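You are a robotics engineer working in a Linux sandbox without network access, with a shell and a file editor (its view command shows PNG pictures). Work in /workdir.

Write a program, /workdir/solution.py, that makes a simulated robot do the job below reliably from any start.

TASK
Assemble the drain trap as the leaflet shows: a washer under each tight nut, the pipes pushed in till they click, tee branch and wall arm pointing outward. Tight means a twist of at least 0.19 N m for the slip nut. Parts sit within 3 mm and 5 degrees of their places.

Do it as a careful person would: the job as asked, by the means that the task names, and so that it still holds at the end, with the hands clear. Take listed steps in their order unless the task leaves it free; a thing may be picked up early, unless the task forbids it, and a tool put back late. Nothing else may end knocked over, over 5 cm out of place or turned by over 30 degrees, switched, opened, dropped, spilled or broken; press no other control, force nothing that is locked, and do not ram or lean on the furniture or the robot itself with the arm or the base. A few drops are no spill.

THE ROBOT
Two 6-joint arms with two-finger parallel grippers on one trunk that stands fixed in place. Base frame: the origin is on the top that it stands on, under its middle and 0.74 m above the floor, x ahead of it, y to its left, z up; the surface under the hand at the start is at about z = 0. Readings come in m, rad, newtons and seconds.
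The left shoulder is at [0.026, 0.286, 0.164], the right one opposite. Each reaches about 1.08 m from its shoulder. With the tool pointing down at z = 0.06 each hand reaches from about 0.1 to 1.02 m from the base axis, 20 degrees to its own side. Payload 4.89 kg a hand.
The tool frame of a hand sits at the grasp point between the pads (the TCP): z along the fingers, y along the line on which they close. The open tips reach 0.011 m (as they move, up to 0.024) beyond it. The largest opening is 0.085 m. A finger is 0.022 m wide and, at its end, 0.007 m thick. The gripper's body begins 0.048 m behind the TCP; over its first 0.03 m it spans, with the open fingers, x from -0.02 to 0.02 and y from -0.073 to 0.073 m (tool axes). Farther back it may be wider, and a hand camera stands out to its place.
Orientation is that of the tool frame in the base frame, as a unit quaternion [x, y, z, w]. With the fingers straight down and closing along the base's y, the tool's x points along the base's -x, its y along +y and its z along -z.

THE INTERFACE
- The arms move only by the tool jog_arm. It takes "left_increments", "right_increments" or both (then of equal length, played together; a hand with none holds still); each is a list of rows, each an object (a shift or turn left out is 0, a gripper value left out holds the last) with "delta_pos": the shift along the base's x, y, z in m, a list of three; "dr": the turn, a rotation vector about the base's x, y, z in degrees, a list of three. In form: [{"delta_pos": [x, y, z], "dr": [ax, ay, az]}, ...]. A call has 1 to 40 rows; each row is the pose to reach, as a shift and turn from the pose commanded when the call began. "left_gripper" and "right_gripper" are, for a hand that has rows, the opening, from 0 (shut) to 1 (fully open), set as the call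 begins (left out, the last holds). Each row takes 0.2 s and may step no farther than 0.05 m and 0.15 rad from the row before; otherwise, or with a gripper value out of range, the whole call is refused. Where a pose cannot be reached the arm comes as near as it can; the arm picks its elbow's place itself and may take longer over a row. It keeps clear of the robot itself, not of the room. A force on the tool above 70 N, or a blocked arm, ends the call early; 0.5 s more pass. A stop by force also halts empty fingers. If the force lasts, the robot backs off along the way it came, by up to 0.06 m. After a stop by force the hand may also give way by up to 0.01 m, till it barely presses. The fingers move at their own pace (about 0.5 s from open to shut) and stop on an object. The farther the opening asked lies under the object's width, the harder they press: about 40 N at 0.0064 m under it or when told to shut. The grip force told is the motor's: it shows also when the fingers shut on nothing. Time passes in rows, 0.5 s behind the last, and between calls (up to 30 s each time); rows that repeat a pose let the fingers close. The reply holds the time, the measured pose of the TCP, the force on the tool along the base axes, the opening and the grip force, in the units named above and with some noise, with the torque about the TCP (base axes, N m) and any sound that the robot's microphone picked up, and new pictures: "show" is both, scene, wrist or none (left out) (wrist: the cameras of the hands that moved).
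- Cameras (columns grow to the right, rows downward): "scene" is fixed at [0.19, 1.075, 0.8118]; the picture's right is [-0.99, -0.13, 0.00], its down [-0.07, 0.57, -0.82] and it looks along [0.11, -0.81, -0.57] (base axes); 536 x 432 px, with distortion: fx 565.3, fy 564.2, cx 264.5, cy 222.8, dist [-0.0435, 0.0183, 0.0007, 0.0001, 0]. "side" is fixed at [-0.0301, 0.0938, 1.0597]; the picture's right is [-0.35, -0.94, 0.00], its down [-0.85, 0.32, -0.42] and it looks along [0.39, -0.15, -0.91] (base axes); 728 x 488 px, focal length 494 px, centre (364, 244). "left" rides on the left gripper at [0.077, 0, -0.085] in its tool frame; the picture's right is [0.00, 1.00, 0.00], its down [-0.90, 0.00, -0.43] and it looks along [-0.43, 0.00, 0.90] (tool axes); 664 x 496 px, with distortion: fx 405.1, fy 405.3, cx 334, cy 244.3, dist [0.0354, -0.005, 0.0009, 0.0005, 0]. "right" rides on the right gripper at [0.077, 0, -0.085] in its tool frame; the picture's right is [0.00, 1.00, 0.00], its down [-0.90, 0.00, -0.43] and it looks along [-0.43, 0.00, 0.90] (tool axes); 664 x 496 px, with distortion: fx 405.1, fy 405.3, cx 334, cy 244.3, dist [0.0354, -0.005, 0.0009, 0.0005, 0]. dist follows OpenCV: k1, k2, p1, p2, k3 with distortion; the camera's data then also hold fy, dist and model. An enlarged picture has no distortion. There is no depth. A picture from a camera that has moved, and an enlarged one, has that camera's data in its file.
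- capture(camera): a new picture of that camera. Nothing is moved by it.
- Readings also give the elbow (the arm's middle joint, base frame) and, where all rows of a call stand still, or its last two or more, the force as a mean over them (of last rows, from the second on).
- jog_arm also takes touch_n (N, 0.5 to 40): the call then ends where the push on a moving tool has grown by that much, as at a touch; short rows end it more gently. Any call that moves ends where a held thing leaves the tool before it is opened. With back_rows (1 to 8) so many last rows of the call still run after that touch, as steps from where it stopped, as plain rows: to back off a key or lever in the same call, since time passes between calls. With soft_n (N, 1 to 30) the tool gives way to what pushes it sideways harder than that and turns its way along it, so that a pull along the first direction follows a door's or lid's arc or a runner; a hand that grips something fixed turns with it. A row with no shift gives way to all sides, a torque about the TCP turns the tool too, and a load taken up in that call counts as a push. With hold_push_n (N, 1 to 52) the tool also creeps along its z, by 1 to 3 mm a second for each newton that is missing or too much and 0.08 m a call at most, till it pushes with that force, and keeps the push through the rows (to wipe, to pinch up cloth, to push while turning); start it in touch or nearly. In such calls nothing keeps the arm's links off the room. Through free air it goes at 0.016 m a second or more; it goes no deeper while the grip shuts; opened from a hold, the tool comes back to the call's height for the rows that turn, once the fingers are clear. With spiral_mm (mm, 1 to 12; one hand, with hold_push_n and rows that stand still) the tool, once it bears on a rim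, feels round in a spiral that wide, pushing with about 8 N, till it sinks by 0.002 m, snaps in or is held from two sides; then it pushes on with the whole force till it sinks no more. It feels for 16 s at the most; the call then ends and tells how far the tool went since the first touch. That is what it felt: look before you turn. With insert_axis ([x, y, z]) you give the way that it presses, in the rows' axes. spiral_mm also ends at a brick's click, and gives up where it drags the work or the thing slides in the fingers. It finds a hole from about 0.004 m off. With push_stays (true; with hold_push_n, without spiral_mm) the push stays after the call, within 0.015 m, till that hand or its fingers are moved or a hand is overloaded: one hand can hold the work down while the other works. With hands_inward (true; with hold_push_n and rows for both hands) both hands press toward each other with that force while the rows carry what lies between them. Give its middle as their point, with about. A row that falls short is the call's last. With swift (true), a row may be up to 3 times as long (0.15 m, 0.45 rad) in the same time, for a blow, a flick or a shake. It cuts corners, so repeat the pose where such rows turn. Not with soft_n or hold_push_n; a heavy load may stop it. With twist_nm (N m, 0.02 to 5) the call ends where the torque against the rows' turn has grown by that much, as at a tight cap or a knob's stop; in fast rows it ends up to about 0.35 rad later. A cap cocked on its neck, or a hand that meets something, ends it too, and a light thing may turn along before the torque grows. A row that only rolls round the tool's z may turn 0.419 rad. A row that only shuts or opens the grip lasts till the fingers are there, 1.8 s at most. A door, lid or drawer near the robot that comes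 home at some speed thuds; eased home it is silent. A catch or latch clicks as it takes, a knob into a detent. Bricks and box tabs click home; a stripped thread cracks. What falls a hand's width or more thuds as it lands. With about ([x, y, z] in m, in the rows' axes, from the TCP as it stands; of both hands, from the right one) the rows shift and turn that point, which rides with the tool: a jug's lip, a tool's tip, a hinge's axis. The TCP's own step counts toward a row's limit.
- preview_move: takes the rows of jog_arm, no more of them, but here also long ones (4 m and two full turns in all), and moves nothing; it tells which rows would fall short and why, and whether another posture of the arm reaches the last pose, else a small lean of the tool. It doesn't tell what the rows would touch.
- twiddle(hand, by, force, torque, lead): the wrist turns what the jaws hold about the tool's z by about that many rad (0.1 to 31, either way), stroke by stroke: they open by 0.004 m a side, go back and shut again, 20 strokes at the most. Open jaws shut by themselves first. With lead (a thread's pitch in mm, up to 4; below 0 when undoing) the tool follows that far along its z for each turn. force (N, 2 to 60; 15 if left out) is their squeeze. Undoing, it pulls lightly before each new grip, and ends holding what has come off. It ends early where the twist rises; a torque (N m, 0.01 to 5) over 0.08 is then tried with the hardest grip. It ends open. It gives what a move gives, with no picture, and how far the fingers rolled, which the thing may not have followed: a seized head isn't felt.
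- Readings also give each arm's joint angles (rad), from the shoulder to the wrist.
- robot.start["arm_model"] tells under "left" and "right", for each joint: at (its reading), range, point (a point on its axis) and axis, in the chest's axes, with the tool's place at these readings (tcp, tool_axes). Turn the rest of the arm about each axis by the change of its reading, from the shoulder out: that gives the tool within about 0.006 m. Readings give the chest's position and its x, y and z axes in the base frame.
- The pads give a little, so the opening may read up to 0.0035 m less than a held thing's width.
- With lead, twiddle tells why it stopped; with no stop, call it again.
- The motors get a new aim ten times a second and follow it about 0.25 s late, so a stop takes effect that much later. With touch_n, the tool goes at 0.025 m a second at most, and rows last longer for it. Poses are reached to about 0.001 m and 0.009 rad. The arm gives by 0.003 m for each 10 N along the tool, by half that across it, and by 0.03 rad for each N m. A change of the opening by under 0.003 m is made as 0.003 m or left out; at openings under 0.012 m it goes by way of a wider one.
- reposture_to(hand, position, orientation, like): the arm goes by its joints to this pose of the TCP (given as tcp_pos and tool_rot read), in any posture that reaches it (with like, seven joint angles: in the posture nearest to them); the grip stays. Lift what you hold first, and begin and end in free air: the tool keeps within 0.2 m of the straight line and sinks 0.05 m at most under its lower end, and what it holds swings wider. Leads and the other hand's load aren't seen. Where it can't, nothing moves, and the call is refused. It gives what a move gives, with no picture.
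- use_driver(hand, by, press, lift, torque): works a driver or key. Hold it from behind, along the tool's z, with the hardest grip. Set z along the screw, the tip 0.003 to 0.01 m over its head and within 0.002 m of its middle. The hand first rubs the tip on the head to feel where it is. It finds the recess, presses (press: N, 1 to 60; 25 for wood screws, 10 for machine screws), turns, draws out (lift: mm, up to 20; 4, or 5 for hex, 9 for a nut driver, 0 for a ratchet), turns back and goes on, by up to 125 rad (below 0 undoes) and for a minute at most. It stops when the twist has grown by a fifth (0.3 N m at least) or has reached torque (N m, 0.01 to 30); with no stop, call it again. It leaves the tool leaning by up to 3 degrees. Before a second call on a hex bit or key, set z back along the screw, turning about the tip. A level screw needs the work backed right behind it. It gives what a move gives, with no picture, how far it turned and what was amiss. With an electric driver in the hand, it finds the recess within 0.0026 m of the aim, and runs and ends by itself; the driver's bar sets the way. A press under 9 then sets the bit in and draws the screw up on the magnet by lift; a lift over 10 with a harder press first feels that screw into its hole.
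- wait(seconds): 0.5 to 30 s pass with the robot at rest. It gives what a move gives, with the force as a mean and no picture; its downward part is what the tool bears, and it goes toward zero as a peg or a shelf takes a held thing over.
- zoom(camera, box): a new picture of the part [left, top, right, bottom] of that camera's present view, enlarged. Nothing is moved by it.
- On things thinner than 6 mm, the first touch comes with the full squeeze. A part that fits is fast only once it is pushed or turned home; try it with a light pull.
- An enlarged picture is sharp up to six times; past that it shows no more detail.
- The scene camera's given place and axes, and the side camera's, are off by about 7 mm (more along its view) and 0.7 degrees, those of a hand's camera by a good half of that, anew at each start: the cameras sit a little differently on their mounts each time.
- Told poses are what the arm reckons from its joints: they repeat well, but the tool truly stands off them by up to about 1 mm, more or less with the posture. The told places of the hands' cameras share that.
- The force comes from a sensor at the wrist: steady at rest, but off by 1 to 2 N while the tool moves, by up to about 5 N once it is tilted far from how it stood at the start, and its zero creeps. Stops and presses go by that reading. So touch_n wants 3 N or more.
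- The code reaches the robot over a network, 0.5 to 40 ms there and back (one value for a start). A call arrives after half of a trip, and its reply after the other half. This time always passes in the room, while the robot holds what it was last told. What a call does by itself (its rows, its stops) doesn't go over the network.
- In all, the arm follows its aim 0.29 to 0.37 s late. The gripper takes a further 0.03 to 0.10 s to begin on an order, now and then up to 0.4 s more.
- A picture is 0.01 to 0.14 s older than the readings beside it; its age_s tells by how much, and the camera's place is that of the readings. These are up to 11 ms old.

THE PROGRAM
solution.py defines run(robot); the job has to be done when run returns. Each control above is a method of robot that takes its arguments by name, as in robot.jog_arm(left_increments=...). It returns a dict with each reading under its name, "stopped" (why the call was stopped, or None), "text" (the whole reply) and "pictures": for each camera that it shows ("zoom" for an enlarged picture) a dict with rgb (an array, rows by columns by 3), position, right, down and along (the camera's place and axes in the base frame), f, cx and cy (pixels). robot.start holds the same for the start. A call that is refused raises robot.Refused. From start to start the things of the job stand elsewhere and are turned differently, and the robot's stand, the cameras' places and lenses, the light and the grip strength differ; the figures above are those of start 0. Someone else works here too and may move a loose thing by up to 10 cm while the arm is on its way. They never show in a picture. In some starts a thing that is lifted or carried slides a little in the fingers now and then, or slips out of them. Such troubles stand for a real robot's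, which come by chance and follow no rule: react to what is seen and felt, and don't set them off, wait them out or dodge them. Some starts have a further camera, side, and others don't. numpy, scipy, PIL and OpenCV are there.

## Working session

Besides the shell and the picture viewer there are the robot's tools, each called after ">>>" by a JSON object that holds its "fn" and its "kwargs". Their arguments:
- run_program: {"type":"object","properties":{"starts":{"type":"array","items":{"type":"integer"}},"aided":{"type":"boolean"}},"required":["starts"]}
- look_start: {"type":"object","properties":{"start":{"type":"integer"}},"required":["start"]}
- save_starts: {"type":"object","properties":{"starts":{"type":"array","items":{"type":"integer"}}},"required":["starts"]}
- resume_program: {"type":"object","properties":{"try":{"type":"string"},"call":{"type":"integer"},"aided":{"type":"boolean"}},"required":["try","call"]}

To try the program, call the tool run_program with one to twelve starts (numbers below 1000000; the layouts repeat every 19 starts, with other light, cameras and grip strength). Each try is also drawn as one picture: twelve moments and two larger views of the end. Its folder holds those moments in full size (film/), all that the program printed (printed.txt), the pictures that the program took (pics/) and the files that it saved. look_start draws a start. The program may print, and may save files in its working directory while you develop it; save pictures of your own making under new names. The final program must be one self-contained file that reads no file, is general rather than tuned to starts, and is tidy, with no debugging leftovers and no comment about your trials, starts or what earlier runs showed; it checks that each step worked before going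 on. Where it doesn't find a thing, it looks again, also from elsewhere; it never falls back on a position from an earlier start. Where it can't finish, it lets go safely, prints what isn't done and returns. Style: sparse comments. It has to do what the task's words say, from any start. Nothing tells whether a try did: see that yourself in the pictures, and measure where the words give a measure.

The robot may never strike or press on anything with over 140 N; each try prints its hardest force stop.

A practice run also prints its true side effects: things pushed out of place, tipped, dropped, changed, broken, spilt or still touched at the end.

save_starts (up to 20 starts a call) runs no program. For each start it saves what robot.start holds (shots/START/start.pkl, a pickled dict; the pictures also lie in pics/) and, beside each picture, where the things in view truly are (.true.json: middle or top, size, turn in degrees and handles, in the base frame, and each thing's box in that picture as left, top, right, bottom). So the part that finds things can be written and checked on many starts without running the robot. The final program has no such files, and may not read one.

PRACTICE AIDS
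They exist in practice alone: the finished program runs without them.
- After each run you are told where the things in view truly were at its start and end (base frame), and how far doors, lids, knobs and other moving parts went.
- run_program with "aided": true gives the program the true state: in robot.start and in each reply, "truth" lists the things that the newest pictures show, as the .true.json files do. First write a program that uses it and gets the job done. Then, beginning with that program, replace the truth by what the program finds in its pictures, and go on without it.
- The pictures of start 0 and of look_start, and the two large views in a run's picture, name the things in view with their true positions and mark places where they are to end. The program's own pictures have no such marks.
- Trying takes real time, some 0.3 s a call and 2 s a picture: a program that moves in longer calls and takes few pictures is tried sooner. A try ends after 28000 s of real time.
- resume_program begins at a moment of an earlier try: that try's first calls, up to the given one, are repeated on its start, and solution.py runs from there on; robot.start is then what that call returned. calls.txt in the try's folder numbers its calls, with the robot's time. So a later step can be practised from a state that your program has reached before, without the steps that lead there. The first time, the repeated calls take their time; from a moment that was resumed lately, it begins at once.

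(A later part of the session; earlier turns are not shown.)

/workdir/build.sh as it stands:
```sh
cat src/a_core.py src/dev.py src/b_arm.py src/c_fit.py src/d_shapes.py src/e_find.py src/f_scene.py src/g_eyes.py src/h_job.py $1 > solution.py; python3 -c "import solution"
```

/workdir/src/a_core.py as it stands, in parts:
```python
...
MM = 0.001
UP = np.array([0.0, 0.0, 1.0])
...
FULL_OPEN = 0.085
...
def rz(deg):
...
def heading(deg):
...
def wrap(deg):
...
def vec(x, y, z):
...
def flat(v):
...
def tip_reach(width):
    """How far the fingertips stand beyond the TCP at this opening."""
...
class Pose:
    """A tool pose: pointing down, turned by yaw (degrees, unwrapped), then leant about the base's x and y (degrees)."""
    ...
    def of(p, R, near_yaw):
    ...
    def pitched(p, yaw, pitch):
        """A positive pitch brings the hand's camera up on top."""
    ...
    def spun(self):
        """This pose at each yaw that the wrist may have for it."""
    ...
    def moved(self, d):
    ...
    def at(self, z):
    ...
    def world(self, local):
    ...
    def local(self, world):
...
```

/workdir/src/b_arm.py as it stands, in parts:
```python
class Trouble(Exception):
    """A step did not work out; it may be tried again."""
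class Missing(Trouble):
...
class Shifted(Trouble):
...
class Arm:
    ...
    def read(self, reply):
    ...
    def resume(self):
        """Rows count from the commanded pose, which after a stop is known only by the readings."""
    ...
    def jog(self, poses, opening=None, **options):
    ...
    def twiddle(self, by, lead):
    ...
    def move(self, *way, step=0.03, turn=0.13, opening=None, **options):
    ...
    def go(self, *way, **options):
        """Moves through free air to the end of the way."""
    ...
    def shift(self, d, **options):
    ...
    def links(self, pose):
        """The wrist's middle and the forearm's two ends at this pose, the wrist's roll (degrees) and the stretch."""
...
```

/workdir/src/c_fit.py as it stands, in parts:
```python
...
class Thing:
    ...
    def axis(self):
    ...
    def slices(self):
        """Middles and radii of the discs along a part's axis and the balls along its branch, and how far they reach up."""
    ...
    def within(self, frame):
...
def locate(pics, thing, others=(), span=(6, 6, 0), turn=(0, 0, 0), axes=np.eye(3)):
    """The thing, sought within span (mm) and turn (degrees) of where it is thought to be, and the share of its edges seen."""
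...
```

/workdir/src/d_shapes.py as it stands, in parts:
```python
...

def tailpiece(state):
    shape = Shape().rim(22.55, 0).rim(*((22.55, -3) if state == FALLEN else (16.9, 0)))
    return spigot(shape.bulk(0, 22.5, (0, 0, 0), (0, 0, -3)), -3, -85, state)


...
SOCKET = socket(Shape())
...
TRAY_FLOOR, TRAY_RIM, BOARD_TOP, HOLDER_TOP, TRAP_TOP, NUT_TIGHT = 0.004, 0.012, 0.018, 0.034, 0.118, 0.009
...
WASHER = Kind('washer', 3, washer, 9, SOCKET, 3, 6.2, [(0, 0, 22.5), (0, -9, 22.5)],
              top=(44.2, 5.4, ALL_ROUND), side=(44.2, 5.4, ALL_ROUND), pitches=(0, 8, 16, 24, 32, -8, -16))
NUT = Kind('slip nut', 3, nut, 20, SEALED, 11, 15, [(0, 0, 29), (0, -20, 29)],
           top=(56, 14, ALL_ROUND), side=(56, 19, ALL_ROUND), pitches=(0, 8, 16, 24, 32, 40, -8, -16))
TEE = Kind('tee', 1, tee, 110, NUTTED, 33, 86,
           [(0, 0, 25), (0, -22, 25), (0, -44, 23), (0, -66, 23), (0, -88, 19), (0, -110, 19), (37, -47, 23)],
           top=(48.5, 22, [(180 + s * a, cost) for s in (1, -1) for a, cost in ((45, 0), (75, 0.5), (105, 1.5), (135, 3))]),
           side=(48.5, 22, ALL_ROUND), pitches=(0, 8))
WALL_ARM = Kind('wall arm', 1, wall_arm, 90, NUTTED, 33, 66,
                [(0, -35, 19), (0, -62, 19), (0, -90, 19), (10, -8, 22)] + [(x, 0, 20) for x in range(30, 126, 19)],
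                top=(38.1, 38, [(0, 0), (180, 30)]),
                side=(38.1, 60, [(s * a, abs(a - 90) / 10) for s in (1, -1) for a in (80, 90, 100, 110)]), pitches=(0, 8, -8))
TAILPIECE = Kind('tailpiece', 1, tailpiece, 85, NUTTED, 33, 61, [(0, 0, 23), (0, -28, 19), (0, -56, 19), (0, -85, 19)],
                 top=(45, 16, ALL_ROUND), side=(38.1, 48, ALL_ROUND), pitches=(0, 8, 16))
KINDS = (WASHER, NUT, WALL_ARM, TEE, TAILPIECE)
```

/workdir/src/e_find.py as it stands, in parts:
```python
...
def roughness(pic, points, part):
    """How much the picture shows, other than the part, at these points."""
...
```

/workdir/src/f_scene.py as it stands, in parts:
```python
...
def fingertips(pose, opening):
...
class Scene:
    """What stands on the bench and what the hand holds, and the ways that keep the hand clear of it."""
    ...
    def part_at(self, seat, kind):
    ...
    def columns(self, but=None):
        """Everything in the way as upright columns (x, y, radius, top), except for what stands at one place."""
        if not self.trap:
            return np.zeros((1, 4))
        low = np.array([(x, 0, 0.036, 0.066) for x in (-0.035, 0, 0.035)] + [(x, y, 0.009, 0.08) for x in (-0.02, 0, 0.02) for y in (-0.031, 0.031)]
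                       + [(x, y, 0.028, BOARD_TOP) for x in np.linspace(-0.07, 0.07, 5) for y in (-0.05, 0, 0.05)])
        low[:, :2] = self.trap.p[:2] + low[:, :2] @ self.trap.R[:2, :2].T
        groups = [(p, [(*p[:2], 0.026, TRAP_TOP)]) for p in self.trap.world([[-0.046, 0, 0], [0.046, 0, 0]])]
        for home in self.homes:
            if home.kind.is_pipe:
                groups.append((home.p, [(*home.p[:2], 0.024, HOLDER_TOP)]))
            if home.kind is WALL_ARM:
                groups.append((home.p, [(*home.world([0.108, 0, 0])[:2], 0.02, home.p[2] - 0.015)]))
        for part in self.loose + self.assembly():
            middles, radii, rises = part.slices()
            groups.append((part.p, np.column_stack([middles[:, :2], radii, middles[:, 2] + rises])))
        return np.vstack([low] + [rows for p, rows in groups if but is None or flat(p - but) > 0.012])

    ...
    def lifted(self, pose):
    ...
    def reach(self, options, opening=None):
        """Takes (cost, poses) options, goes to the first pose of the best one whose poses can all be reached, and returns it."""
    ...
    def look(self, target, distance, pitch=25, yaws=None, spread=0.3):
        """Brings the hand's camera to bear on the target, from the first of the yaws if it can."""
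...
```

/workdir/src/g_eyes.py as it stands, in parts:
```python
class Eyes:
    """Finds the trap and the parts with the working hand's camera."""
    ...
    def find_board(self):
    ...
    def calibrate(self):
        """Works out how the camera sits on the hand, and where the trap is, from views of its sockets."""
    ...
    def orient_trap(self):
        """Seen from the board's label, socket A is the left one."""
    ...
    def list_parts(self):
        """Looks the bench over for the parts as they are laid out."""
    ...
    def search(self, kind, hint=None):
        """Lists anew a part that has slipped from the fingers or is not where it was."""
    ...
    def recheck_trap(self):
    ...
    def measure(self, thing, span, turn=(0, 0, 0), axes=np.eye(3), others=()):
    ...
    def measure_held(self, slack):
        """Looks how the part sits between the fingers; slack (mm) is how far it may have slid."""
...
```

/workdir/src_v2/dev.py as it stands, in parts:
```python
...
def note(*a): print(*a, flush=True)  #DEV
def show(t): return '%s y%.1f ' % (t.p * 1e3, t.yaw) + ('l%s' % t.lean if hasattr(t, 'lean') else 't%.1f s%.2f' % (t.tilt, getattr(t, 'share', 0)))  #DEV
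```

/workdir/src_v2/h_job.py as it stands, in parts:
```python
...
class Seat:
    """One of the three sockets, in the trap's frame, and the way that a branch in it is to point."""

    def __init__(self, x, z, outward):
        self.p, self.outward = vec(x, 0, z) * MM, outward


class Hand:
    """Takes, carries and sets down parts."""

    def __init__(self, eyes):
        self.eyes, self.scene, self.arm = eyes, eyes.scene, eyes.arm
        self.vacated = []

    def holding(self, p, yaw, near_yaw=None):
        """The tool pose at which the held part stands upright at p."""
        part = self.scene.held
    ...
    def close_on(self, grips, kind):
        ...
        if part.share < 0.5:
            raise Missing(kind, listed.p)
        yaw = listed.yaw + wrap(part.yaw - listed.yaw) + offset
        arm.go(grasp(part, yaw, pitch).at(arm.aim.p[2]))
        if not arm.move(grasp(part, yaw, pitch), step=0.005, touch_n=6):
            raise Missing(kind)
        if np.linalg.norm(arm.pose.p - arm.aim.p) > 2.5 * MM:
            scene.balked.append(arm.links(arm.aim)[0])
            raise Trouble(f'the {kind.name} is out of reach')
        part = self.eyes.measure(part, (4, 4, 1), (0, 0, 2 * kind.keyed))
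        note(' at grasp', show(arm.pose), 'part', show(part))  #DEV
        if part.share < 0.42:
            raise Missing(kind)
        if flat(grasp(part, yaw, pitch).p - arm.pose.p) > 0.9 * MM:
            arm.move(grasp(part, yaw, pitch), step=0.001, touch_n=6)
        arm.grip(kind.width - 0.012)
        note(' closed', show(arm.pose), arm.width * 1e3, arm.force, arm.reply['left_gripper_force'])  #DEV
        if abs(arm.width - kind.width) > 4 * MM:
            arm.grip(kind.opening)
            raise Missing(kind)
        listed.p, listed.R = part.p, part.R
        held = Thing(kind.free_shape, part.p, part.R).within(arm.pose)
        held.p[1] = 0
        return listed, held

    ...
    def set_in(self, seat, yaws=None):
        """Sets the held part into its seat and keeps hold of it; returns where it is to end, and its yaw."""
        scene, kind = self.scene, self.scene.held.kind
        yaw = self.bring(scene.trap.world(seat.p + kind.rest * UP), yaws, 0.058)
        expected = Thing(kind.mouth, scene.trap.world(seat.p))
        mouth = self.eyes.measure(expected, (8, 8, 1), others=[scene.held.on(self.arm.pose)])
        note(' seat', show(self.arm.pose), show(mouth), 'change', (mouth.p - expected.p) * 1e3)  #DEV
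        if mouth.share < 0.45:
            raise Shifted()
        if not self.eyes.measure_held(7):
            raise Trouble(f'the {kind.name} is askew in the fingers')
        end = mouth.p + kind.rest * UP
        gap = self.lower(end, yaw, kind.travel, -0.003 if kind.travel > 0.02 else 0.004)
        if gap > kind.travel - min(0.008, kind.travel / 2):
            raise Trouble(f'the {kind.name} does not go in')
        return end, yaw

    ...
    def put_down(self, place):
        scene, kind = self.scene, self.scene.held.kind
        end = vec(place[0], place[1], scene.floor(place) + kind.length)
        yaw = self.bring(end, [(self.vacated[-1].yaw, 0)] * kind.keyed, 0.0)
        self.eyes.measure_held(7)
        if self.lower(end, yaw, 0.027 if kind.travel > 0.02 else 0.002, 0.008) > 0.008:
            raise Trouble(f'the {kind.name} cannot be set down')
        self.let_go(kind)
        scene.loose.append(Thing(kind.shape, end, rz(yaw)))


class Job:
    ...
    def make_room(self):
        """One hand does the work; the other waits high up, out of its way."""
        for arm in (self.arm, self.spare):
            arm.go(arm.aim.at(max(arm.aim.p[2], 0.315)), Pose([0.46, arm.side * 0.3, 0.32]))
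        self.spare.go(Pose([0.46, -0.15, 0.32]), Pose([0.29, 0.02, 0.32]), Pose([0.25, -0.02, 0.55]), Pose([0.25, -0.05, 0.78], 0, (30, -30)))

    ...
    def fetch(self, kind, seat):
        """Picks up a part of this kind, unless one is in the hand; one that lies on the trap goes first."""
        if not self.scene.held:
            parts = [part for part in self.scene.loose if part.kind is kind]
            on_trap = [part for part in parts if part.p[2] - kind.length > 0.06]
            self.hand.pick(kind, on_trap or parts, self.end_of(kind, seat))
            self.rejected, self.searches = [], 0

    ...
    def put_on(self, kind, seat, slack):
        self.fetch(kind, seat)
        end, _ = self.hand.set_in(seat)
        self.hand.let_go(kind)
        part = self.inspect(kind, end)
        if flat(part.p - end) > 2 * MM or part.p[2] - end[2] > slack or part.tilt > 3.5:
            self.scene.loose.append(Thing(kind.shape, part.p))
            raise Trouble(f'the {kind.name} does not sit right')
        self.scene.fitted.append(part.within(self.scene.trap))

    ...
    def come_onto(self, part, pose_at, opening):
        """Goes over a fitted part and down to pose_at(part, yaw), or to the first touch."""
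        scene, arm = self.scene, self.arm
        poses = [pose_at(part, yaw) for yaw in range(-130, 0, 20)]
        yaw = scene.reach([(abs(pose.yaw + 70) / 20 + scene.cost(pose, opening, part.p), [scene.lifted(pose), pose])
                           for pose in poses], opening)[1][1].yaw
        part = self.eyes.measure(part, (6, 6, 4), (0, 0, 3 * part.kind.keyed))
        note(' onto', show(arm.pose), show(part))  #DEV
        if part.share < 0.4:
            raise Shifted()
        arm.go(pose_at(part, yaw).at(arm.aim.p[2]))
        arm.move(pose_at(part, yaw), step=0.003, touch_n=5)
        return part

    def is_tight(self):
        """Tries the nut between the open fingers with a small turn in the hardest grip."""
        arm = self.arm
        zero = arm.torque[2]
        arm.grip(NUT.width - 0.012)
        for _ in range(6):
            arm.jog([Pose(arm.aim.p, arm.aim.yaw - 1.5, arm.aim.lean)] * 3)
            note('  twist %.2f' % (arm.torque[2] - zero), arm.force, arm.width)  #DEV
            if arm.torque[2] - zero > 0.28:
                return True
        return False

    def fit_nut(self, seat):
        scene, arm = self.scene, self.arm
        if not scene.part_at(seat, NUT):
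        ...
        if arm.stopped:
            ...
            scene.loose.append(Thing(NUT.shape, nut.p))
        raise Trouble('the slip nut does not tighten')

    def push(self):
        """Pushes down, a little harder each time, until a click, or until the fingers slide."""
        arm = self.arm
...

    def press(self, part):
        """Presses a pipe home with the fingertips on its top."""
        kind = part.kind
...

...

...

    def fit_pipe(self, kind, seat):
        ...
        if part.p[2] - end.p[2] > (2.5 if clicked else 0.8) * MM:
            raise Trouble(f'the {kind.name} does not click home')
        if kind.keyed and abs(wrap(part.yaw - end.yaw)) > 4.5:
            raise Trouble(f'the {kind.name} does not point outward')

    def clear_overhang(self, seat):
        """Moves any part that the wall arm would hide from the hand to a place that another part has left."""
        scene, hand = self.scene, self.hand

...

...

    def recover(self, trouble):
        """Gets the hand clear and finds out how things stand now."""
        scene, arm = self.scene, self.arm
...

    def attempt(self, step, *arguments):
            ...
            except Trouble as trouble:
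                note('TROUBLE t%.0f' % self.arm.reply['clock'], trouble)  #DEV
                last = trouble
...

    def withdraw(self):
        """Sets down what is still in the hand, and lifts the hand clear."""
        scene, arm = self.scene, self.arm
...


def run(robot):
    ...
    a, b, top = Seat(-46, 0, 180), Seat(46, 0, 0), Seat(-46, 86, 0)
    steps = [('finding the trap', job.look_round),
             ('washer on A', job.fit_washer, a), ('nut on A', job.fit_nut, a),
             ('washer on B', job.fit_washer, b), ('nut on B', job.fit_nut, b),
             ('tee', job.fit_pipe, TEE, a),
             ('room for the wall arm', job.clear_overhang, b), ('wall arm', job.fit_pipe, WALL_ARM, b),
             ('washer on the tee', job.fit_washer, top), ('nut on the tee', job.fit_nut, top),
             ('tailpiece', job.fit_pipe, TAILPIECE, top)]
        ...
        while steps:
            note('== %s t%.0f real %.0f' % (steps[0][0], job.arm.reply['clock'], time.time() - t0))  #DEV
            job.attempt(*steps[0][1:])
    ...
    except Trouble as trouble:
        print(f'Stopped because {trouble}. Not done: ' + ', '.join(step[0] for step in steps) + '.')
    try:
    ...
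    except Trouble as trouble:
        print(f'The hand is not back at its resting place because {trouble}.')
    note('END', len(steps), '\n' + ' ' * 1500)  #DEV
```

View /workdir/m1.png

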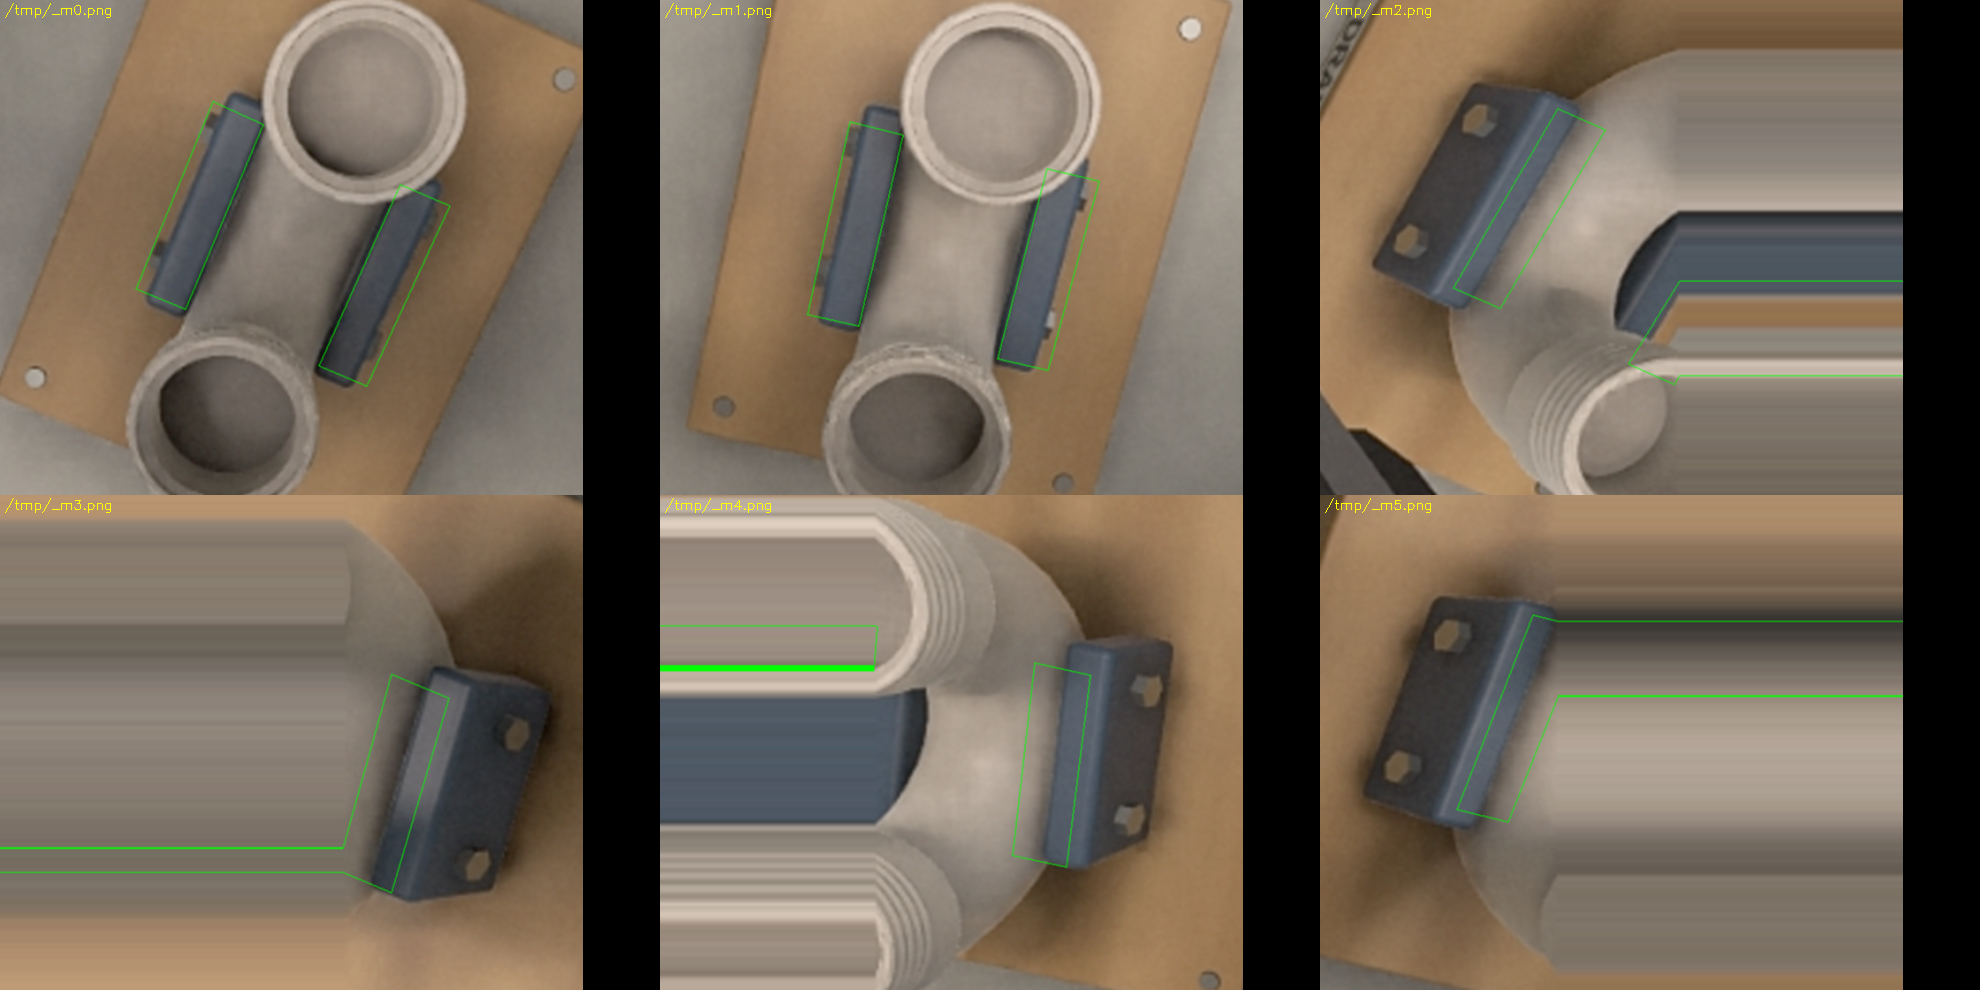

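```bash
cd /workdir && python3 - <<'EOF'
def sub(f,a,b,n=1):
    s=open(f).read(); assert s.count(a)>=1,(f,a); open(f,'w').write(s.replace(a,b,n))
sub('src/f_scene.py',"""[(x, 0, 0.036, 0.066) for x in (-0.035, 0, 0.035)] + [(x, y, 0.009, 0.08) for x in (-0.02, 0, 0.02) for y in (-0.031, 0.031)]
""","""[(x, 0, 0.037, 0.062) for x in (-0.025, 0, 0.025)]
""")
EOF
cat > src/h_hand.py <<'EOF'


def holding(held, part, near_yaw):
    """The tool pose at which a part that sits in the hand like held stands like part."""
    R = part.R @ held.R.T
    return Pose.of(part.p - R @ held.p, R, near_yaw)


class Grip:
    """A way to hold a part: the hand is turned round its axis by offset and pitched against it (degrees).
    Past 45 degrees it takes the part from the side, past 90 from below."""

    def __init__(self, kind, offset, pitch=0):
        self.sideways, self.inverted = 45 < abs(pitch) <= 90, abs(pitch) > 90
        self.width, bite = np.array((kind.side if self.sideways else kind.top)[:2]) * MM
        c, s = np.cos(np.radians(pitch)), abs(np.sin(np.radians(pitch)))
        crossing = vec(-7 * MM * np.sign(pitch) * c, 0, tip_reach(self.width) - 10 * MM * s * s)
        depth = bite - (11 - 7 * abs(c) + 10 * s * abs(c)) * s * MM
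        pose = Pose.pitched(-(kind.length - depth if self.inverted else depth) * UP, offset, pitch)
        self.held = Thing(kind.free, np.zeros(3)).within(pose.moved(-pose.R @ crossing))
        self.play = min(bite / 3, 4 * MM)

    def on(self, part, near_yaw=0.0):
        return holding(self.held, part, near_yaw)


def grips_for(part):
    """The grips that suit a part as it lies, with their costs."""
    kind, pitches = part.kind, []
    if part.tilt < 70:
        pitches += [(pitch, kind.top, abs(pitch) / (8 if pitch > 0 else 4)) for pitch in kind.pitches]
    if 30 < part.tilt < 140:
        pitches += [(pitch, kind.side, cost) for pitch, cost in ((55, 8), (65, 7), (75, 9), (90, 13))]
    if part.tilt > 110 and kind is NUT:
        pitches += [(pitch, kind.top, 12 + cost) for pitch, cost in ((140, 0), (148, 1), (156, 4), (-116, 0), (-124, 0), (-132, 2))]
    return [(Grip(kind, offset, pitch), cost + extra) for pitch, way, cost in pitches for offset, extra in way[2]]


class Hand:
    """Takes, carries and sets down parts."""

    def __init__(self, eyes):
        self.eyes, self.scene, self.arm = eyes, eyes.scene, eyes.arm
        self.grip, self.gripped = None, 0.0

    def snags(self, part, pose):
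        """The cost of what the close views of a fallen part show where the fingertips would come down."""
        x, y = np.mgrid[-13:14:2, 0:11:2].reshape(2, -1) * MM
        opening = part.kind.opening
        tips = [pose.world(np.column_stack([x, sign * (opening / 2 + y), 0 * x + tip_reach(opening)])) for sign in (1, -1)]
        return 30 * sum(roughness(part.pics[0], points, part) for points in tips)

    def ways_to_take(self, part, end=None, detour=20):
        """A grip with which the wrist cannot bring the part to its end costs detour more."""
        scene, kind, fallen = self.scene, part.kind, part.shape is part.kind.fallen
        columns, at_end = scene.columns(part.p), scene.columns(end and end.p)
        middles, _, rises = part.slices()
        for grip, cost in grips_for(part):
            pose = grip.on(part)
            if np.linalg.norm(pose.lean) > 66 or fingertips(pose, grip.width)[:, 2].min() < np.min(middles[:, 2] - rises) + 2 * MM:
                continue
            cost += (np.linalg.norm(pose.lean) / 25) ** 2 + 20 * pose.R[2, 1] ** 2 + (self.snags(part, pose) - 40 if fallen else 0)
            for pose in pose.spun():
                extra = abs(pose.yaw + 60) / 200 + scene.cost(pose, kind.opening, columns)
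                if extra < np.inf and end and kind.keyed and not grip.sideways:
                    lasts = grip.on(end).spun() if detour < np.inf else [grip.on(end, pose.yaw)]
                    extra += min([scene.cost(last, kind.width, at_end) for last in lasts] + [detour])
                if extra < np.inf:
                    yield cost + extra, [scene.lifted(pose), pose], part, grip

    def close_on(self, ways, kind):
        """Closes the fingers on the part that is easiest to take, and returns it as listed."""
        scene, arm = self.scene, self.arm
        _, (_, pose), listed, grip = scene.reach(ways, kind.opening)
        fallen = listed.shape is kind.fallen

        def sight(part, span, turn, least):
            part = self.eyes.measure(part, span, turn * np.array([fallen, fallen, fallen or kind.keyed]))
            note('take', kind.name, show(arm.pose), 'part', show(part))  #DEV
            if part.share < least - 0.15 * fallen:
                if listed in scene.loose:
                    scene.loose.remove(listed)
                raise Missing(kind, listed)
            return part, grip.on(part, pose.yaw)

        part, pose = sight(listed, (8, 8, 3), 3 if fallen else 6, 0.5)
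        arm.go(pose.at(arm.aim.p[2]))
        if not arm.move(pose, step=0.005, touch_n=6):
            short = arm.pose.p[2] - pose.p[2]
            note(' short', short * 1e3, arm.force, arm.torque.tolist())  #DEV
            if short > grip.play:
                scene.balked += list(fingertips(pose, kind.opening))
                arm.go(scene.lifted(arm.aim), step=0.01)
                sight(part, (3, 3, 3), 2, 0.5)
                raise Trouble(f'the fingers cannot get round the {kind.name}')
            arm.shift(0.7 * MM * UP)
        elif np.linalg.norm(arm.pose.p - arm.aim.p) > 2.5 * MM:
            scene.balked.append(arm.links(arm.aim)[0])
            raise Trouble(f'the {kind.name} is out of reach')
        part, pose = sight(part, (4, 4, 1), 1 if fallen else 2, 0.42)
        if flat(pose.p - arm.pose.p) > 0.9 * MM:
            arm.move(pose.at(arm.aim.p[2]), step=0.001, touch_n=6)
        arm.grip(grip.width - 0.012)
        note(' closed', show(arm.pose), arm.width * 1e3, arm.force, arm.reply['left_gripper_force'])  #DEV
        if abs(arm.width - grip.width) > 4 * MM:
            arm.grip(kind.opening)
            scene.balked += list(fingertips(pose, kind.opening))
            raise Trouble(f'the fingers have missed the {kind.name}')
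        listed.p, listed.R = part.p, part.R
        scene.held = Thing(kind.fallen if grip.sideways or grip.inverted else kind.free, part.p, part.R).within(arm.pose)
        scene.held.p[1] = 0
        self.grip, self.gripped = grip, arm.width
        return listed

    def pick(self, kind, parts, end=None):
        if not parts:
            raise Missing(kind)
        self.scene.loose.remove(self.close_on([way for part in parts for way in self.ways_to_take(part, end)], kind))
        self.arm.go(self.arm.aim.moved(0.035 * UP), step=0.008)
        if self.grip.inverted:
            raise Missing(kind, self.stand_on_edge())

    def has_part(self):
        return bool(self.scene.held) and self.arm.width > self.gripped - 8 * MM

    def vacant(self, kinds):
        """The places on the trays that parts of these kinds have left."""
        return [home for home in self.scene.homes if home.kind in kinds
                and all(part is not home and flat(part.middle - home.p) > 0.055 for part in self.scene.loose)]

    def stand_on_edge(self):
        """Turns a nut that lay upside down half way back, and leaves it on a tray to be taken anew."""
        scene, arm, held = self.scene, self.arm, self.scene.held
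        columns, options = scene.columns(), []
        pitch = wrap(2 * np.degrees(np.arctan2(held.axis[2], held.axis[0]))) / 2
        for home in self.vacant((NUT, WASHER)):
            for yaw in range(-270, 180, 15):
                pose = Pose.pitched(np.zeros(3), yaw, pitch)
                pose = pose.moved(vec(*home.p[:2], TRAY_FLOOR + 0.029) - pose.world(held.middle))
                options.append((scene.cost(pose, arm.width, columns) + flat(home.p - arm.aim.p), [scene.lifted(pose), pose]))
        pose = scene.reach(options)[1][1]
        arm.go(pose.moved(0.025 * UP), step=0.01)
        arm.move(pose.moved(-0.008 * UP), step=0.002, touch_n=3)
        nut = held.on(arm.pose)
        note(' on edge', show(arm.pose), show(nut), arm.stopped)  #DEV
        arm.shift(0.4 * MM * UP)
        self.let_go(NUT)
        return nut

    def bring(self, end, yaws, aside):
        """Brings the held part upright over its end, or that far aside of it, at the best of the (yaw, cost) pairs."""
        scene, width, options = self.scene, self.arm.width, []
        columns, at_end = scene.columns(), scene.columns(end)
        for yaw, extra in yaws or [(yaw, 0) for yaw in range(0, 360, 20)]:
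            for pose in holding(scene.held, Thing(None, end, rz(yaw)), 0).spun():
                cost = extra + scene.cost(pose, width, at_end) + abs(pose.yaw + 60) / 100
                if cost < np.inf:
                    first = scene.lifted(pose.moved(aside * heading(pose.yaw)))
                    options.append((cost + scene.cost(first, width, columns), [first, pose.at(max(first.p[2], scene.lifted(pose).p[2])), pose], yaw))
        return scene.reach(options)[2]

    def lower(self, end, yaw, travel, ground):
        """Lowers the held part by travel to its end, feeling for the opening if it lands on a rim, but not so far that the
        fingertips would come below ground. Returns how much of that way is left."""
        scene, arm = self.scene, self.arm

        def above(height):
            return holding(scene.held, Thing(None, end + height * UP, rz(yaw)), arm.aim.yaw)

        def gap():
            if not self.has_part():
                raise Missing(scene.held.kind)
            note('  gap', (arm.pose.p - above(0).p) * 1e3, arm.force, bool(arm.stopped))  #DEV
            return arm.pose.p[2] - above(0).p[2]

        arm.go(above(0).at(max(arm.aim.p[2], above(travel + 0.014).p[2])), above(travel + 0.014))
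        self.eyes.measure_held(3)
        corners = above(0).world([(x, 0, tip_reach(arm.width)) for x in (-0.011, 0.011)])
        short = max(ground - corners[:, 2].min(), 0)
        if short > travel / 2:
            arm.move(above(short + 0.5 * MM), step=0.002, touch_n=3)
            return max(gap() - short - MM, 0)
        arm.go(above(travel + 0.003))
        for touch in (3, 5):
            on_rim = not arm.move(above(travel - 0.006), step=0.001, touch_n=touch) and gap() > travel - min(0.004, travel / 2)
            if not on_rim:
                break
        if on_rim:
            arm.jog([arm.aim] * 3, hold_push_n=8, spiral_mm=3 + self.grip.sideways, insert_axis=[0, 0, -1])
            arm.move(above(0).moved(arm.pose.p - above(0).p), turn=0.02)
            note('  spiral', arm.reply['text'][-160:].replace('\n', ' | '))  #DEV
        elif not arm.stopped or gap() > 0.004:
            arm.move(above(max(short, 0.003) if scene.held.kind.is_pipe else -0.004), step=0.002, touch_n=5)
            if not arm.stopped and not scene.held.kind.is_pipe:
                raise Shifted()
        return gap()

    def set_in(self, seat, yaws=None):
        """Sets the held part into its seat and keeps hold of it; returns where it is to end, and its yaw."""
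        scene, kind = self.scene, self.scene.held.kind
        mouth = Thing(kind.mouth, scene.trap.world(seat.p))
        yaw = self.bring(mouth.p + kind.rest * UP, yaws, 0 if self.grip.sideways else 0.058)
        if not self.grip.sideways:
            held = [scene.held.on(self.arm.pose)]
            seen = self.eyes.measure(mouth, (8, 8, 1), others=held)
            note(' seat', show(self.arm.pose), show(seen), 'change', (seen.p - mouth.p) * 1e3)  #DEV
            if seen.share < 0.45 and kind is NUT and locate(seen.pics, Thing(SOCKET, mouth.p), held, (8, 8, 1)).share > 0.7:
                scene.fitted.remove(scene.part_at(seat, WASHER))
                raise Missing(WASHER)
            if seen.share < 0.45:
                raise Shifted()
            mouth = seen
        if not self.eyes.measure_held(10):
            raise Trouble(f'the {kind.name} is askew in the fingers')
        end = mouth.p + kind.rest * UP
        gap = self.lower(end, yaw, kind.travel, mouth.p[2] + {WASHER: 0, NUT: -0.02}.get(kind, NUT_TIGHT + MM))
        if gap > kind.travel - min(0.008, kind.travel / 2):
            raise Trouble(f'the {kind.name} does not go in')
        return end, yaw

    def let_go(self, kind):
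        arm = self.arm
        arm.resume()
        arm.grip(kind.opening)
        self.scene.held = None
        arm.go(arm.aim.moved(-(0.06 if arm.aim.R[2, 2] > -0.75 else kind.top[1] * MM + 0.02) * arm.aim.R[:, 2]), step=0.01)

    def put_down(self, home=None):
        """Sets the held part down at this place on a tray, else at the nearest free one of its kind."""
        scene, kind = self.scene, self.scene.held.kind
        home = home or min(self.vacant([kind]), key=lambda home: flat(home.p - self.arm.aim.p), default=None)
        if not home:
            raise Trouble(f'there is no room for the {kind.name}')
        end = vec(*home.p[:2], TRAY_FLOOR + kind.length)
        yaw = self.bring(end, [(home.yaw, 0)] * int(kind.keyed), 0.0)
        self.eyes.measure_held(10)
        if not kind.is_pipe:
            self.arm.move(holding(scene.held, Thing(None, end - 0.005 * UP, rz(yaw)), self.arm.aim.yaw), step=0.004, touch_n=3)
        elif self.lower(end, yaw, 0.027, HOLDER_TOP + MM) > 0.012:
            raise Trouble(f'the {kind.name} cannot be set down')
        self.let_go(kind)
        scene.loose.append(Thing(kind.shape, end, rz(yaw)))
EOF
cat > src/i_job.py <<'EOF'


class Seat:
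    """One of the three sockets, in the trap's frame, and the way that a branch in it is to point."""

    def __init__(self, x, z, outward):
        self.p, self.outward = vec(x, 0, z) * MM, outward


class Job:
    def __init__(self, robot):
        self.arm, self.spare = Arm(robot, 'left'), Arm(robot, 'right')
        self.scene = Scene(self.arm)
        self.eyes = Eyes(self.scene)
        self.hand = Hand(self.eyes)
        self.bound_for = None

    def make_room(self):
        """One hand does the work; the other waits high up, out of its way."""
        for arm in (self.arm, self.spare):
            arm.go(arm.aim.at(max(arm.aim.p[2], 0.315)), Pose([0.46, arm.side * 0.3, 0.32]))
        self.spare.go(Pose([0.46, -0.15, 0.32]), Pose([0.29, 0.02, 0.32]), Pose([0.25, -0.02, 0.55]), Pose([0.25, -0.05, 0.78], 0, (30, -30)))

    def look_round(self):
        self.scene.trap = self.eyes.find_board()
        self.eyes.calibrate()
        self.eyes.orient_trap()
        note('trap', show(self.scene.trap))  #DEV
        self.eyes.list_parts()

    def end_of(self, kind, seat):
        trap = self.scene.trap
        return Thing(kind.shape, trap.world(seat.p + kind.rest * UP), rz(trap.yaw + seat.outward))

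    def fetch(self, kind, seat):
        """Picks up a part of this kind, unless one is in the hand; one that lies on the trap goes first."""
        self.bound_for = self.end_of(kind, seat)
        if not self.scene.held:
            parts = [part for part in self.scene.loose if part.kind is kind]
            in_the_way = [part for part in parts if np.linalg.norm(part.p - self.bound_for.p) < 0.045]
            self.hand.pick(kind, in_the_way or parts, self.bound_for)

    def inspect(self, kind, end, yaw=0.0):
        expected = Thing(kind.seated, end, rz(yaw))
        if self.arm.aim.R[2, 2] > -0.75:
            self.scene.loose.append(expected)
            try:
                self.scene.look(expected.middle, 0.2, 15)
            finally:
                self.scene.loose.remove(expected)
        part = self.eyes.measure(expected, (4, 4, 7 if kind.is_pipe else 4), (3, 3, 3 * kind.keyed))
        note(' placed', show(part), 'off', (part.p - end) * 1e3)  #DEV
        if part.share < 0.4:
            raise Missing(kind, expected)
        return part

    def put_on(self, kind, seat, slack):
        self.fetch(kind, seat)
        end, _ = self.hand.set_in(seat)
        self.hand.let_go(kind)
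        part = self.inspect(kind, end)
        if flat(part.p - end) > 2 * MM or part.p[2] - end[2] > slack or part.tilt > 3.5:
            self.scene.loose.append(Thing(kind.shape, part.p))
            raise Trouble(f'the {kind.name} does not sit right')
        self.scene.fitted.append(part.within(self.scene.trap))

    def fit_washer(self, seat):
        self.put_on(WASHER, seat, 1.7 * MM)

    def come_onto(self, part, pose_at, opening):
        """Goes over a fitted part and down to pose_at(part, yaw), or to the first touch."""
        scene, arm, columns = self.scene, self.arm, self.scene.columns(part.p)
        poses = [pose_at(part, yaw) for yaw in range(-130, 0, 20)]
        yaw = scene.reach([(abs(pose.yaw + 70) / 20 + scene.cost(pose, opening, columns), [scene.lifted(pose), pose])
                           for pose in poses], opening)[1][1].yaw
        part = self.eyes.measure(part, (6, 6, 4), (0, 0, 3 * part.kind.keyed))
        note(' onto', show(arm.pose), show(part))  #DEV
        if part.share < 0.4:
            raise Shifted()
        arm.go(pose_at(part, yaw).at(arm.aim.p[2]))
        arm.move(pose_at(part, yaw), step=0.003, touch_n=5)
        return part

    def come_round(self, nut):
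        return self.come_onto(nut, lambda nut, yaw: Grip(NUT, yaw).on(Thing(None, nut.p), yaw), NUT.opening)

    def is_tight(self):
        """Tries the nut between the open fingers with a small turn in the hardest grip."""
        arm = self.arm
        zero = arm.torque[2]
        arm.grip(NUT.width - 0.012)
        for _ in range(6):
            arm.jog([Pose(arm.aim.p, arm.aim.yaw - 1.5, arm.aim.lean)] * 3)
            note('  twist %.2f' % (arm.torque[2] - zero), arm.force, arm.width)  #DEV
            if arm.torque[2] - zero > 0.28:
                return True
        return False

    def fit_nut(self, seat):
        scene, arm = self.scene, self.arm
        if not scene.part_at(seat, WASHER):
            self.fit_washer(seat)
        if not scene.part_at(seat, NUT):
            self.put_on(NUT, seat, 2.5 * MM)
        listed = scene.part_at(seat, NUT)
        nut = self.come_round(listed.on(scene.trap))
        if arm.stopped:
            raise Shifted()
        tight = any(arm.twiddle(8.0, 3.0) and self.is_tight() for _ in range(4))
        self.hand.let_go(NUT)
        end = vec(*nut.p[:2], scene.trap.world(seat.p)[2] + NUT_TIGHT)
        nut = self.inspect(NUT, end)
        listed.p = scene.trap.local(nut.p)
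        if tight and nut.p[2] - end[2] < 2.2 * MM:
            return
        if nut.p[2] - end[2] > 3.5 * MM:
            if tight:
                self.come_round(nut)
                arm.twiddle(-8.0, -3.0)
                self.hand.let_go(NUT)
            scene.fitted.remove(listed)
            scene.loose.append(Thing(NUT.shape, nut.p))
        raise Trouble('the slip nut does not tighten')

    def push(self):
        """Pushes down, a little harder each time, until a click, or until the fingers slide."""
        arm = self.arm
        clicks, zero, loaded_at = arm.clicks, min(arm.force[2], 0), None
        for _ in range(30):
            arm.shift(-1.5 * MM * UP, step=0.001)
            note('  push', arm.pose.p * 1e3, arm.force)  #DEV
            if loaded_at is None and arm.force[2] - zero > 8:
                loaded_at = arm.pose.p[2]
            if arm.clicks > clicks or arm.stopped or arm.force[2] - zero > 38 or (loaded_at or 0) - arm.pose.p[2] > 0.007:
                break
        arm.move(arm.pose, step=0.004)
        return arm.clicks > clicks

    def press(self, part):
        """Presses a pipe home with the fingertips on its top."""
        kind = part.kind
        opening, along, top = (0.0, 0.006, 0.002) if kind is WALL_ARM else (kind.width - 0.014, 0.0, 0.0)

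        def pose_at(part, yaw):
            return Pose(part.world([along, 0, top]) + (tip_reach(opening) - 0.002) * UP, yaw)

        self.come_onto(part, pose_at, opening)
        clicked = self.push()
        self.arm.go(self.arm.aim.moved(0.03 * UP), step=0.01)
        self.arm.grip(kind.opening)
        return clicked

    def fit_pipe(self, kind, seat):
        scene, hand, pushed, clicked = self.scene, self.hand, False, False
        if kind.keyed and not scene.held:
            self.eyes.recheck_trap()
        goal = self.end_of(kind, seat)
        if not scene.part_at(seat, kind):
            self.fetch(kind, seat)
            offs = [(off, 2 * abs(off)) for off in (0, 8, -8)] + [(off, 17 + abs(off) / 8) for off in range(-120, 121, 15)]
            end, yaw = hand.set_in(seat, [(goal.yaw + off, cost / (1 + 4 * hand.grip.sideways)) for off, cost in offs if kind.keyed])
            pushed = not hand.grip.sideways and (not kind.keyed or yaw == goal.yaw)
            clicked = pushed and self.push()
            hand.let_go(kind)
            scene.fitted.append(self.inspect(kind, end, yaw).within(scene.trap))
        listed = scene.part_at(seat, kind)
        part = listed.on(scene.trap)
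        if not pushed:
            part = hand.close_on(list(hand.ways_to_take(Thing(kind.seated, part.p, rz(part.yaw)), goal, np.inf)), kind)
            yaw = goal.yaw if kind.keyed else part.yaw
            self.arm.move(holding(scene.held, Thing(None, part.p, rz(yaw)), self.arm.aim.yaw), turn=0.04)
            clicked = self.push()
            hand.let_go(kind)
            listed.R = rz(yaw - scene.trap.yaw)
            part = self.inspect(kind, part.p, yaw)
        if not clicked:
            clicked = self.press(part)
            part = self.inspect(kind, part.p, part.yaw)
        listed.p, listed.R = scene.trap.local(part.p), scene.trap.R.T @ part.R
        if part.p[2] - goal.p[2] > (2.5 if clicked else 0.8) * MM:
            raise Trouble(f'the {kind.name} does not click home')
        if kind.keyed and abs(wrap(part.yaw - goal.yaw)) > 4.5:
            raise Trouble(f'the {kind.name} does not point outward')

    def clear_overhang(self, seat):
        """Moves any part that the wall arm would hide from the hand to a place that another part has left."""
        scene, hand = self.scene, self.hand

        def awkwardness(part):
            held, scene.held = scene.held, None
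            scene.fitted.append(self.end_of(WALL_ARM, seat).within(scene.trap))
            cost = min([way[0] for way in hand.ways_to_take(part)], default=np.inf)
            scene.fitted.pop()
            scene.held = held
            return cost

        self.bound_for = None
        while scene.held or (hidden := [part for part in scene.loose if part.kind is not WALL_ARM and awkwardness(part) > 8]):
            kind = (scene.held or hidden[0]).kind
            note('hidden', kind.name)  #DEV
            homes = hand.vacant([TEE, TAILPIECE] if kind.is_pipe else [WASHER, NUT])
            costs = [awkwardness(Thing(kind.shape, vec(*home.p[:2], TRAY_FLOOR + kind.length))) for home in homes]
            if not scene.held:
                if min(costs, default=np.inf) > 8:
                    return
                hand.pick(kind, hidden[:1])
            hand.put_down(homes[int(np.argmin(costs))])

    def recover(self, trouble):
        """Gets the hand clear and finds out how things stand now."""
        scene, arm = self.scene, self.arm
        arm.resume()
        if scene.held and not self.hand.has_part():
            kind, scene.held = scene.held.kind, None
            trouble = Missing(kind, self.bound_for)
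            arm.grip(kind.opening)
        arm.go(scene.lifted(arm.aim), step=0.01)
        if isinstance(trouble, Missing):
            if scene.held:
                self.hand.put_down()
            arm.grip(FULL_OPEN)
            self.eyes.search(trouble.kind, trouble.hint)
        if isinstance(trouble, Shifted):
            self.eyes.recheck_trap()

    def attempt(self, step, *arguments):
        last = None
        for _ in range(10):
            try:
                if last:
                    self.recover(last)
                return step(*arguments)
            except Trouble as trouble:
                note('TROUBLE t%.0f' % self.arm.reply['clock'], trouble)  #DEV
                last = trouble
        raise last

    def withdraw(self):
        """Sets down what is still in the hand, and lifts the hand clear."""
        scene, arm = self.scene, self.arm
        arm.resume()
        if self.hand.has_part():
            try:
                self.hand.put_down()
            except Trouble:
                arm.move(arm.aim.at(0.02), step=0.004, touch_n=4)
                arm.grip(FULL_OPEN)
        scene.held = None
        arm.go(scene.lifted(arm.aim), step=0.01)
        scene.reach([(abs(yaw - arm.aim.yaw), [Pose([0.3, 0.2, 0.31], yaw)]) for yaw in range(-180, 91, 30)])


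def run(robot):
    job = Job(robot)
    a, b, top = Seat(-46, 0, 180), Seat(46, 0, 0), Seat(-46, 86, 0)
    steps = [('finding the trap', job.look_round),
             ('washer on A', job.fit_washer, a), ('nut on A', job.fit_nut, a),
             ('washer on B', job.fit_washer, b), ('nut on B', job.fit_nut, b),
             ('tee', job.fit_pipe, TEE, a),
             ('room for the wall arm', job.clear_overhang, b), ('wall arm', job.fit_pipe, WALL_ARM, b),
             ('washer on the tee', job.fit_washer, top), ('nut on the tee', job.fit_nut, top),
             ('tailpiece', job.fit_pipe, TAILPIECE, top)]
    t0 = time.time()  #DEV
    try:
        job.make_room()
        while steps:
            note('== %s t%.0f real %.0f' % (steps[0][0], job.arm.reply['clock'], time.time() - t0))  #DEV
            job.attempt(*steps[0][1:])
            steps.pop(0)
    except Trouble as trouble:
        print(f'Stopped because {trouble}. Not done: ' + ', '.join(step[0] for step in steps) + '.')
    try:
        job.withdraw()
    except Trouble as trouble:
        print(f'The hand is not back at its resting place because {trouble}.')
    note('END', len(steps), 't%.0f real %.0f' % (job.arm.reply['clock'], time.time() - t0), '\n' + ' ' * 1500)  #DEV
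EOF
rm src/h_job.py; echo 'cat src/a_core.py src/dev.py src/b_arm.py src/c_fit.py src/d_shapes.py src/e_find.py src/f_scene.py src/g_eyes.py src/h_hand.py src/i_job.py $1 > solution.py; python3 -c "import solution"' > build.sh; bash build.sh; python3 --version
cat > t20.py <<'EOF'
from sim import *
import time
for s in range(19):
    j=job(s); sc=j.scene; sc.homes=list(sc.loose); out=[]
    t0=time.time()
    for k,seat in ((S.WASHER,None),(S.NUT,None),(S.TEE,S.Seat(-46,0,180)),(S.WALL_ARM,S.Seat(46,0,0)),(S.TAILPIECE,None)):
        for p in sc.loose:
            if p.kind is k: out.append(min([w[0] for w in j.hand.ways_to_take(p,seat and j.end_of(k,seat))],default=np.inf))
    print(s,np.array(out),'%.1fs'%(time.time()-t0))
EOF
python3 t20.py
```

```text
Python 3.13.15
0 [2.5 1.3 0.  0.  0.1 0.1 0.1 0.1 0. ] 0.6s
1 [2.7 1.5 0.  0.  0.1 0.1 0.4 0.1 0. ] 0.6s
2 [2.6 1.4 0.1 0.  0.1 0.1 0.3 0.1 0. ] 0.6s
3 [2.6 1.3 0.  0.  0.  0.5 0.1 0.2 0. ] 0.6s
4 [2.5 1.1 0.  0.1 2.1 1.6 0.1 0.1 0. ] 0.6s
5 [2.6 1.4 0.  0.  0.1 0.3 0.1 0.2 0. ] 0.6s
6 [1.5 0.1 0.  0.  0.1 0.2 0.4 0.5 0. ] 0.7s
7 [2.5 1.3 0.  0.  0.3 2.8 0.4 0.2 0. ] 0.6s
8 [3.  1.3 0.1 0.  0.1 0.1 0.1 0.2 0. ] 0.6s
9 [2.8 1.6 0.  0.  0.1 0.1 0.1 0.3 0. ] 0.6s
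10 [2.5 1.3 0.  0.  0.  0.2 0.1 0.2 0. ] 0.7s
11 [2.5 1.3 0.  0.  0.  0.1 0.4 0.2 0. ] 0.7s
12 [2.6 1.3 0.  0.  2.5 3.4 0.4 0.1 0. ] 0.6s
13 [2.5 0.8 0.  0.  0.8 3.5 0.1 0.1 0. ] 0.6s
14 [2.5 1.3 0.  0.  0.  1.6 0.1 0.2 0. ] 0.6s
15 [2.7 1.3 0.  0.  0.1 0.1 0.1 0.5 0. ] 0.6s
16 [0.1 0.1 0.  0.  0.1 2.1 0.1 0.1 0. ] 0.7s
17 [2.1 1.1 0.  0.  0.1 0.1 0.1 1.3 0. ] 0.6s
18 [2.6 1.3 0.  0.  0.1 0.2 0.1 0.1 0. ] 0.6s
```

```bash
cd /workdir && sed -i 's/(0.0, 0.006, 0.002) if kind is WALL_ARM/(0.0, 0.006, 0.014) if kind is WALL_ARM/' src/i_job.py && cat > x3.py <<'EOF'


_run, _jog, _init = run, Arm.jog, Job.__init__
PLAN = {}
def _job_init(self, robot):
    _init(self, robot); self.arm.job = self
    rng = np.random.default_rng(int(robot.start['pictures']['left']['rgb'].sum()) + SEED)
    for kind, p in zip(KINDS, ODDS):
        if rng.random() < p: PLAN[kind] = [int(rng.integers(0, kind.count)), int(rng.uniform(6, 62))]
    note('PLAN', {k.name: v for k, v in PLAN.items()})
def _slip(self, poses, opening=None, **options):
    job = getattr(self, 'job', None); held = job and job.scene.held
    if held and held.kind in PLAN and not options and sum(p.kind is held.kind for p in job.scene.fitted) >= PLAN[held.kind][0]:
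        n = PLAN[held.kind][1]
        if n < len(poses):
            del PLAN[held.kind]
            if n: _jog(self, poses[:n])
            _jog(self, poses[n:n + 3], held.kind.opening + 0.01)
            _jog(self, [self.aim] * 2, held.kind.width - 0.012 - 0.007 * (held.kind is TAILPIECE))
            self.stopped = 'slipped'; self.resume(); note('SLIP', held.kind.name, show(self.pose))
            return
        PLAN[held.kind][1] -= len(poses)
    _jog(self, poses, opening, **options)
Job.__init__, Arm.jog = _job_init, _slip
SEED, ODDS = 0, (1, 1, 0.6, 0.6, 0.8)
EOF
bash build.sh x3.py
```

```text
(no output)
```

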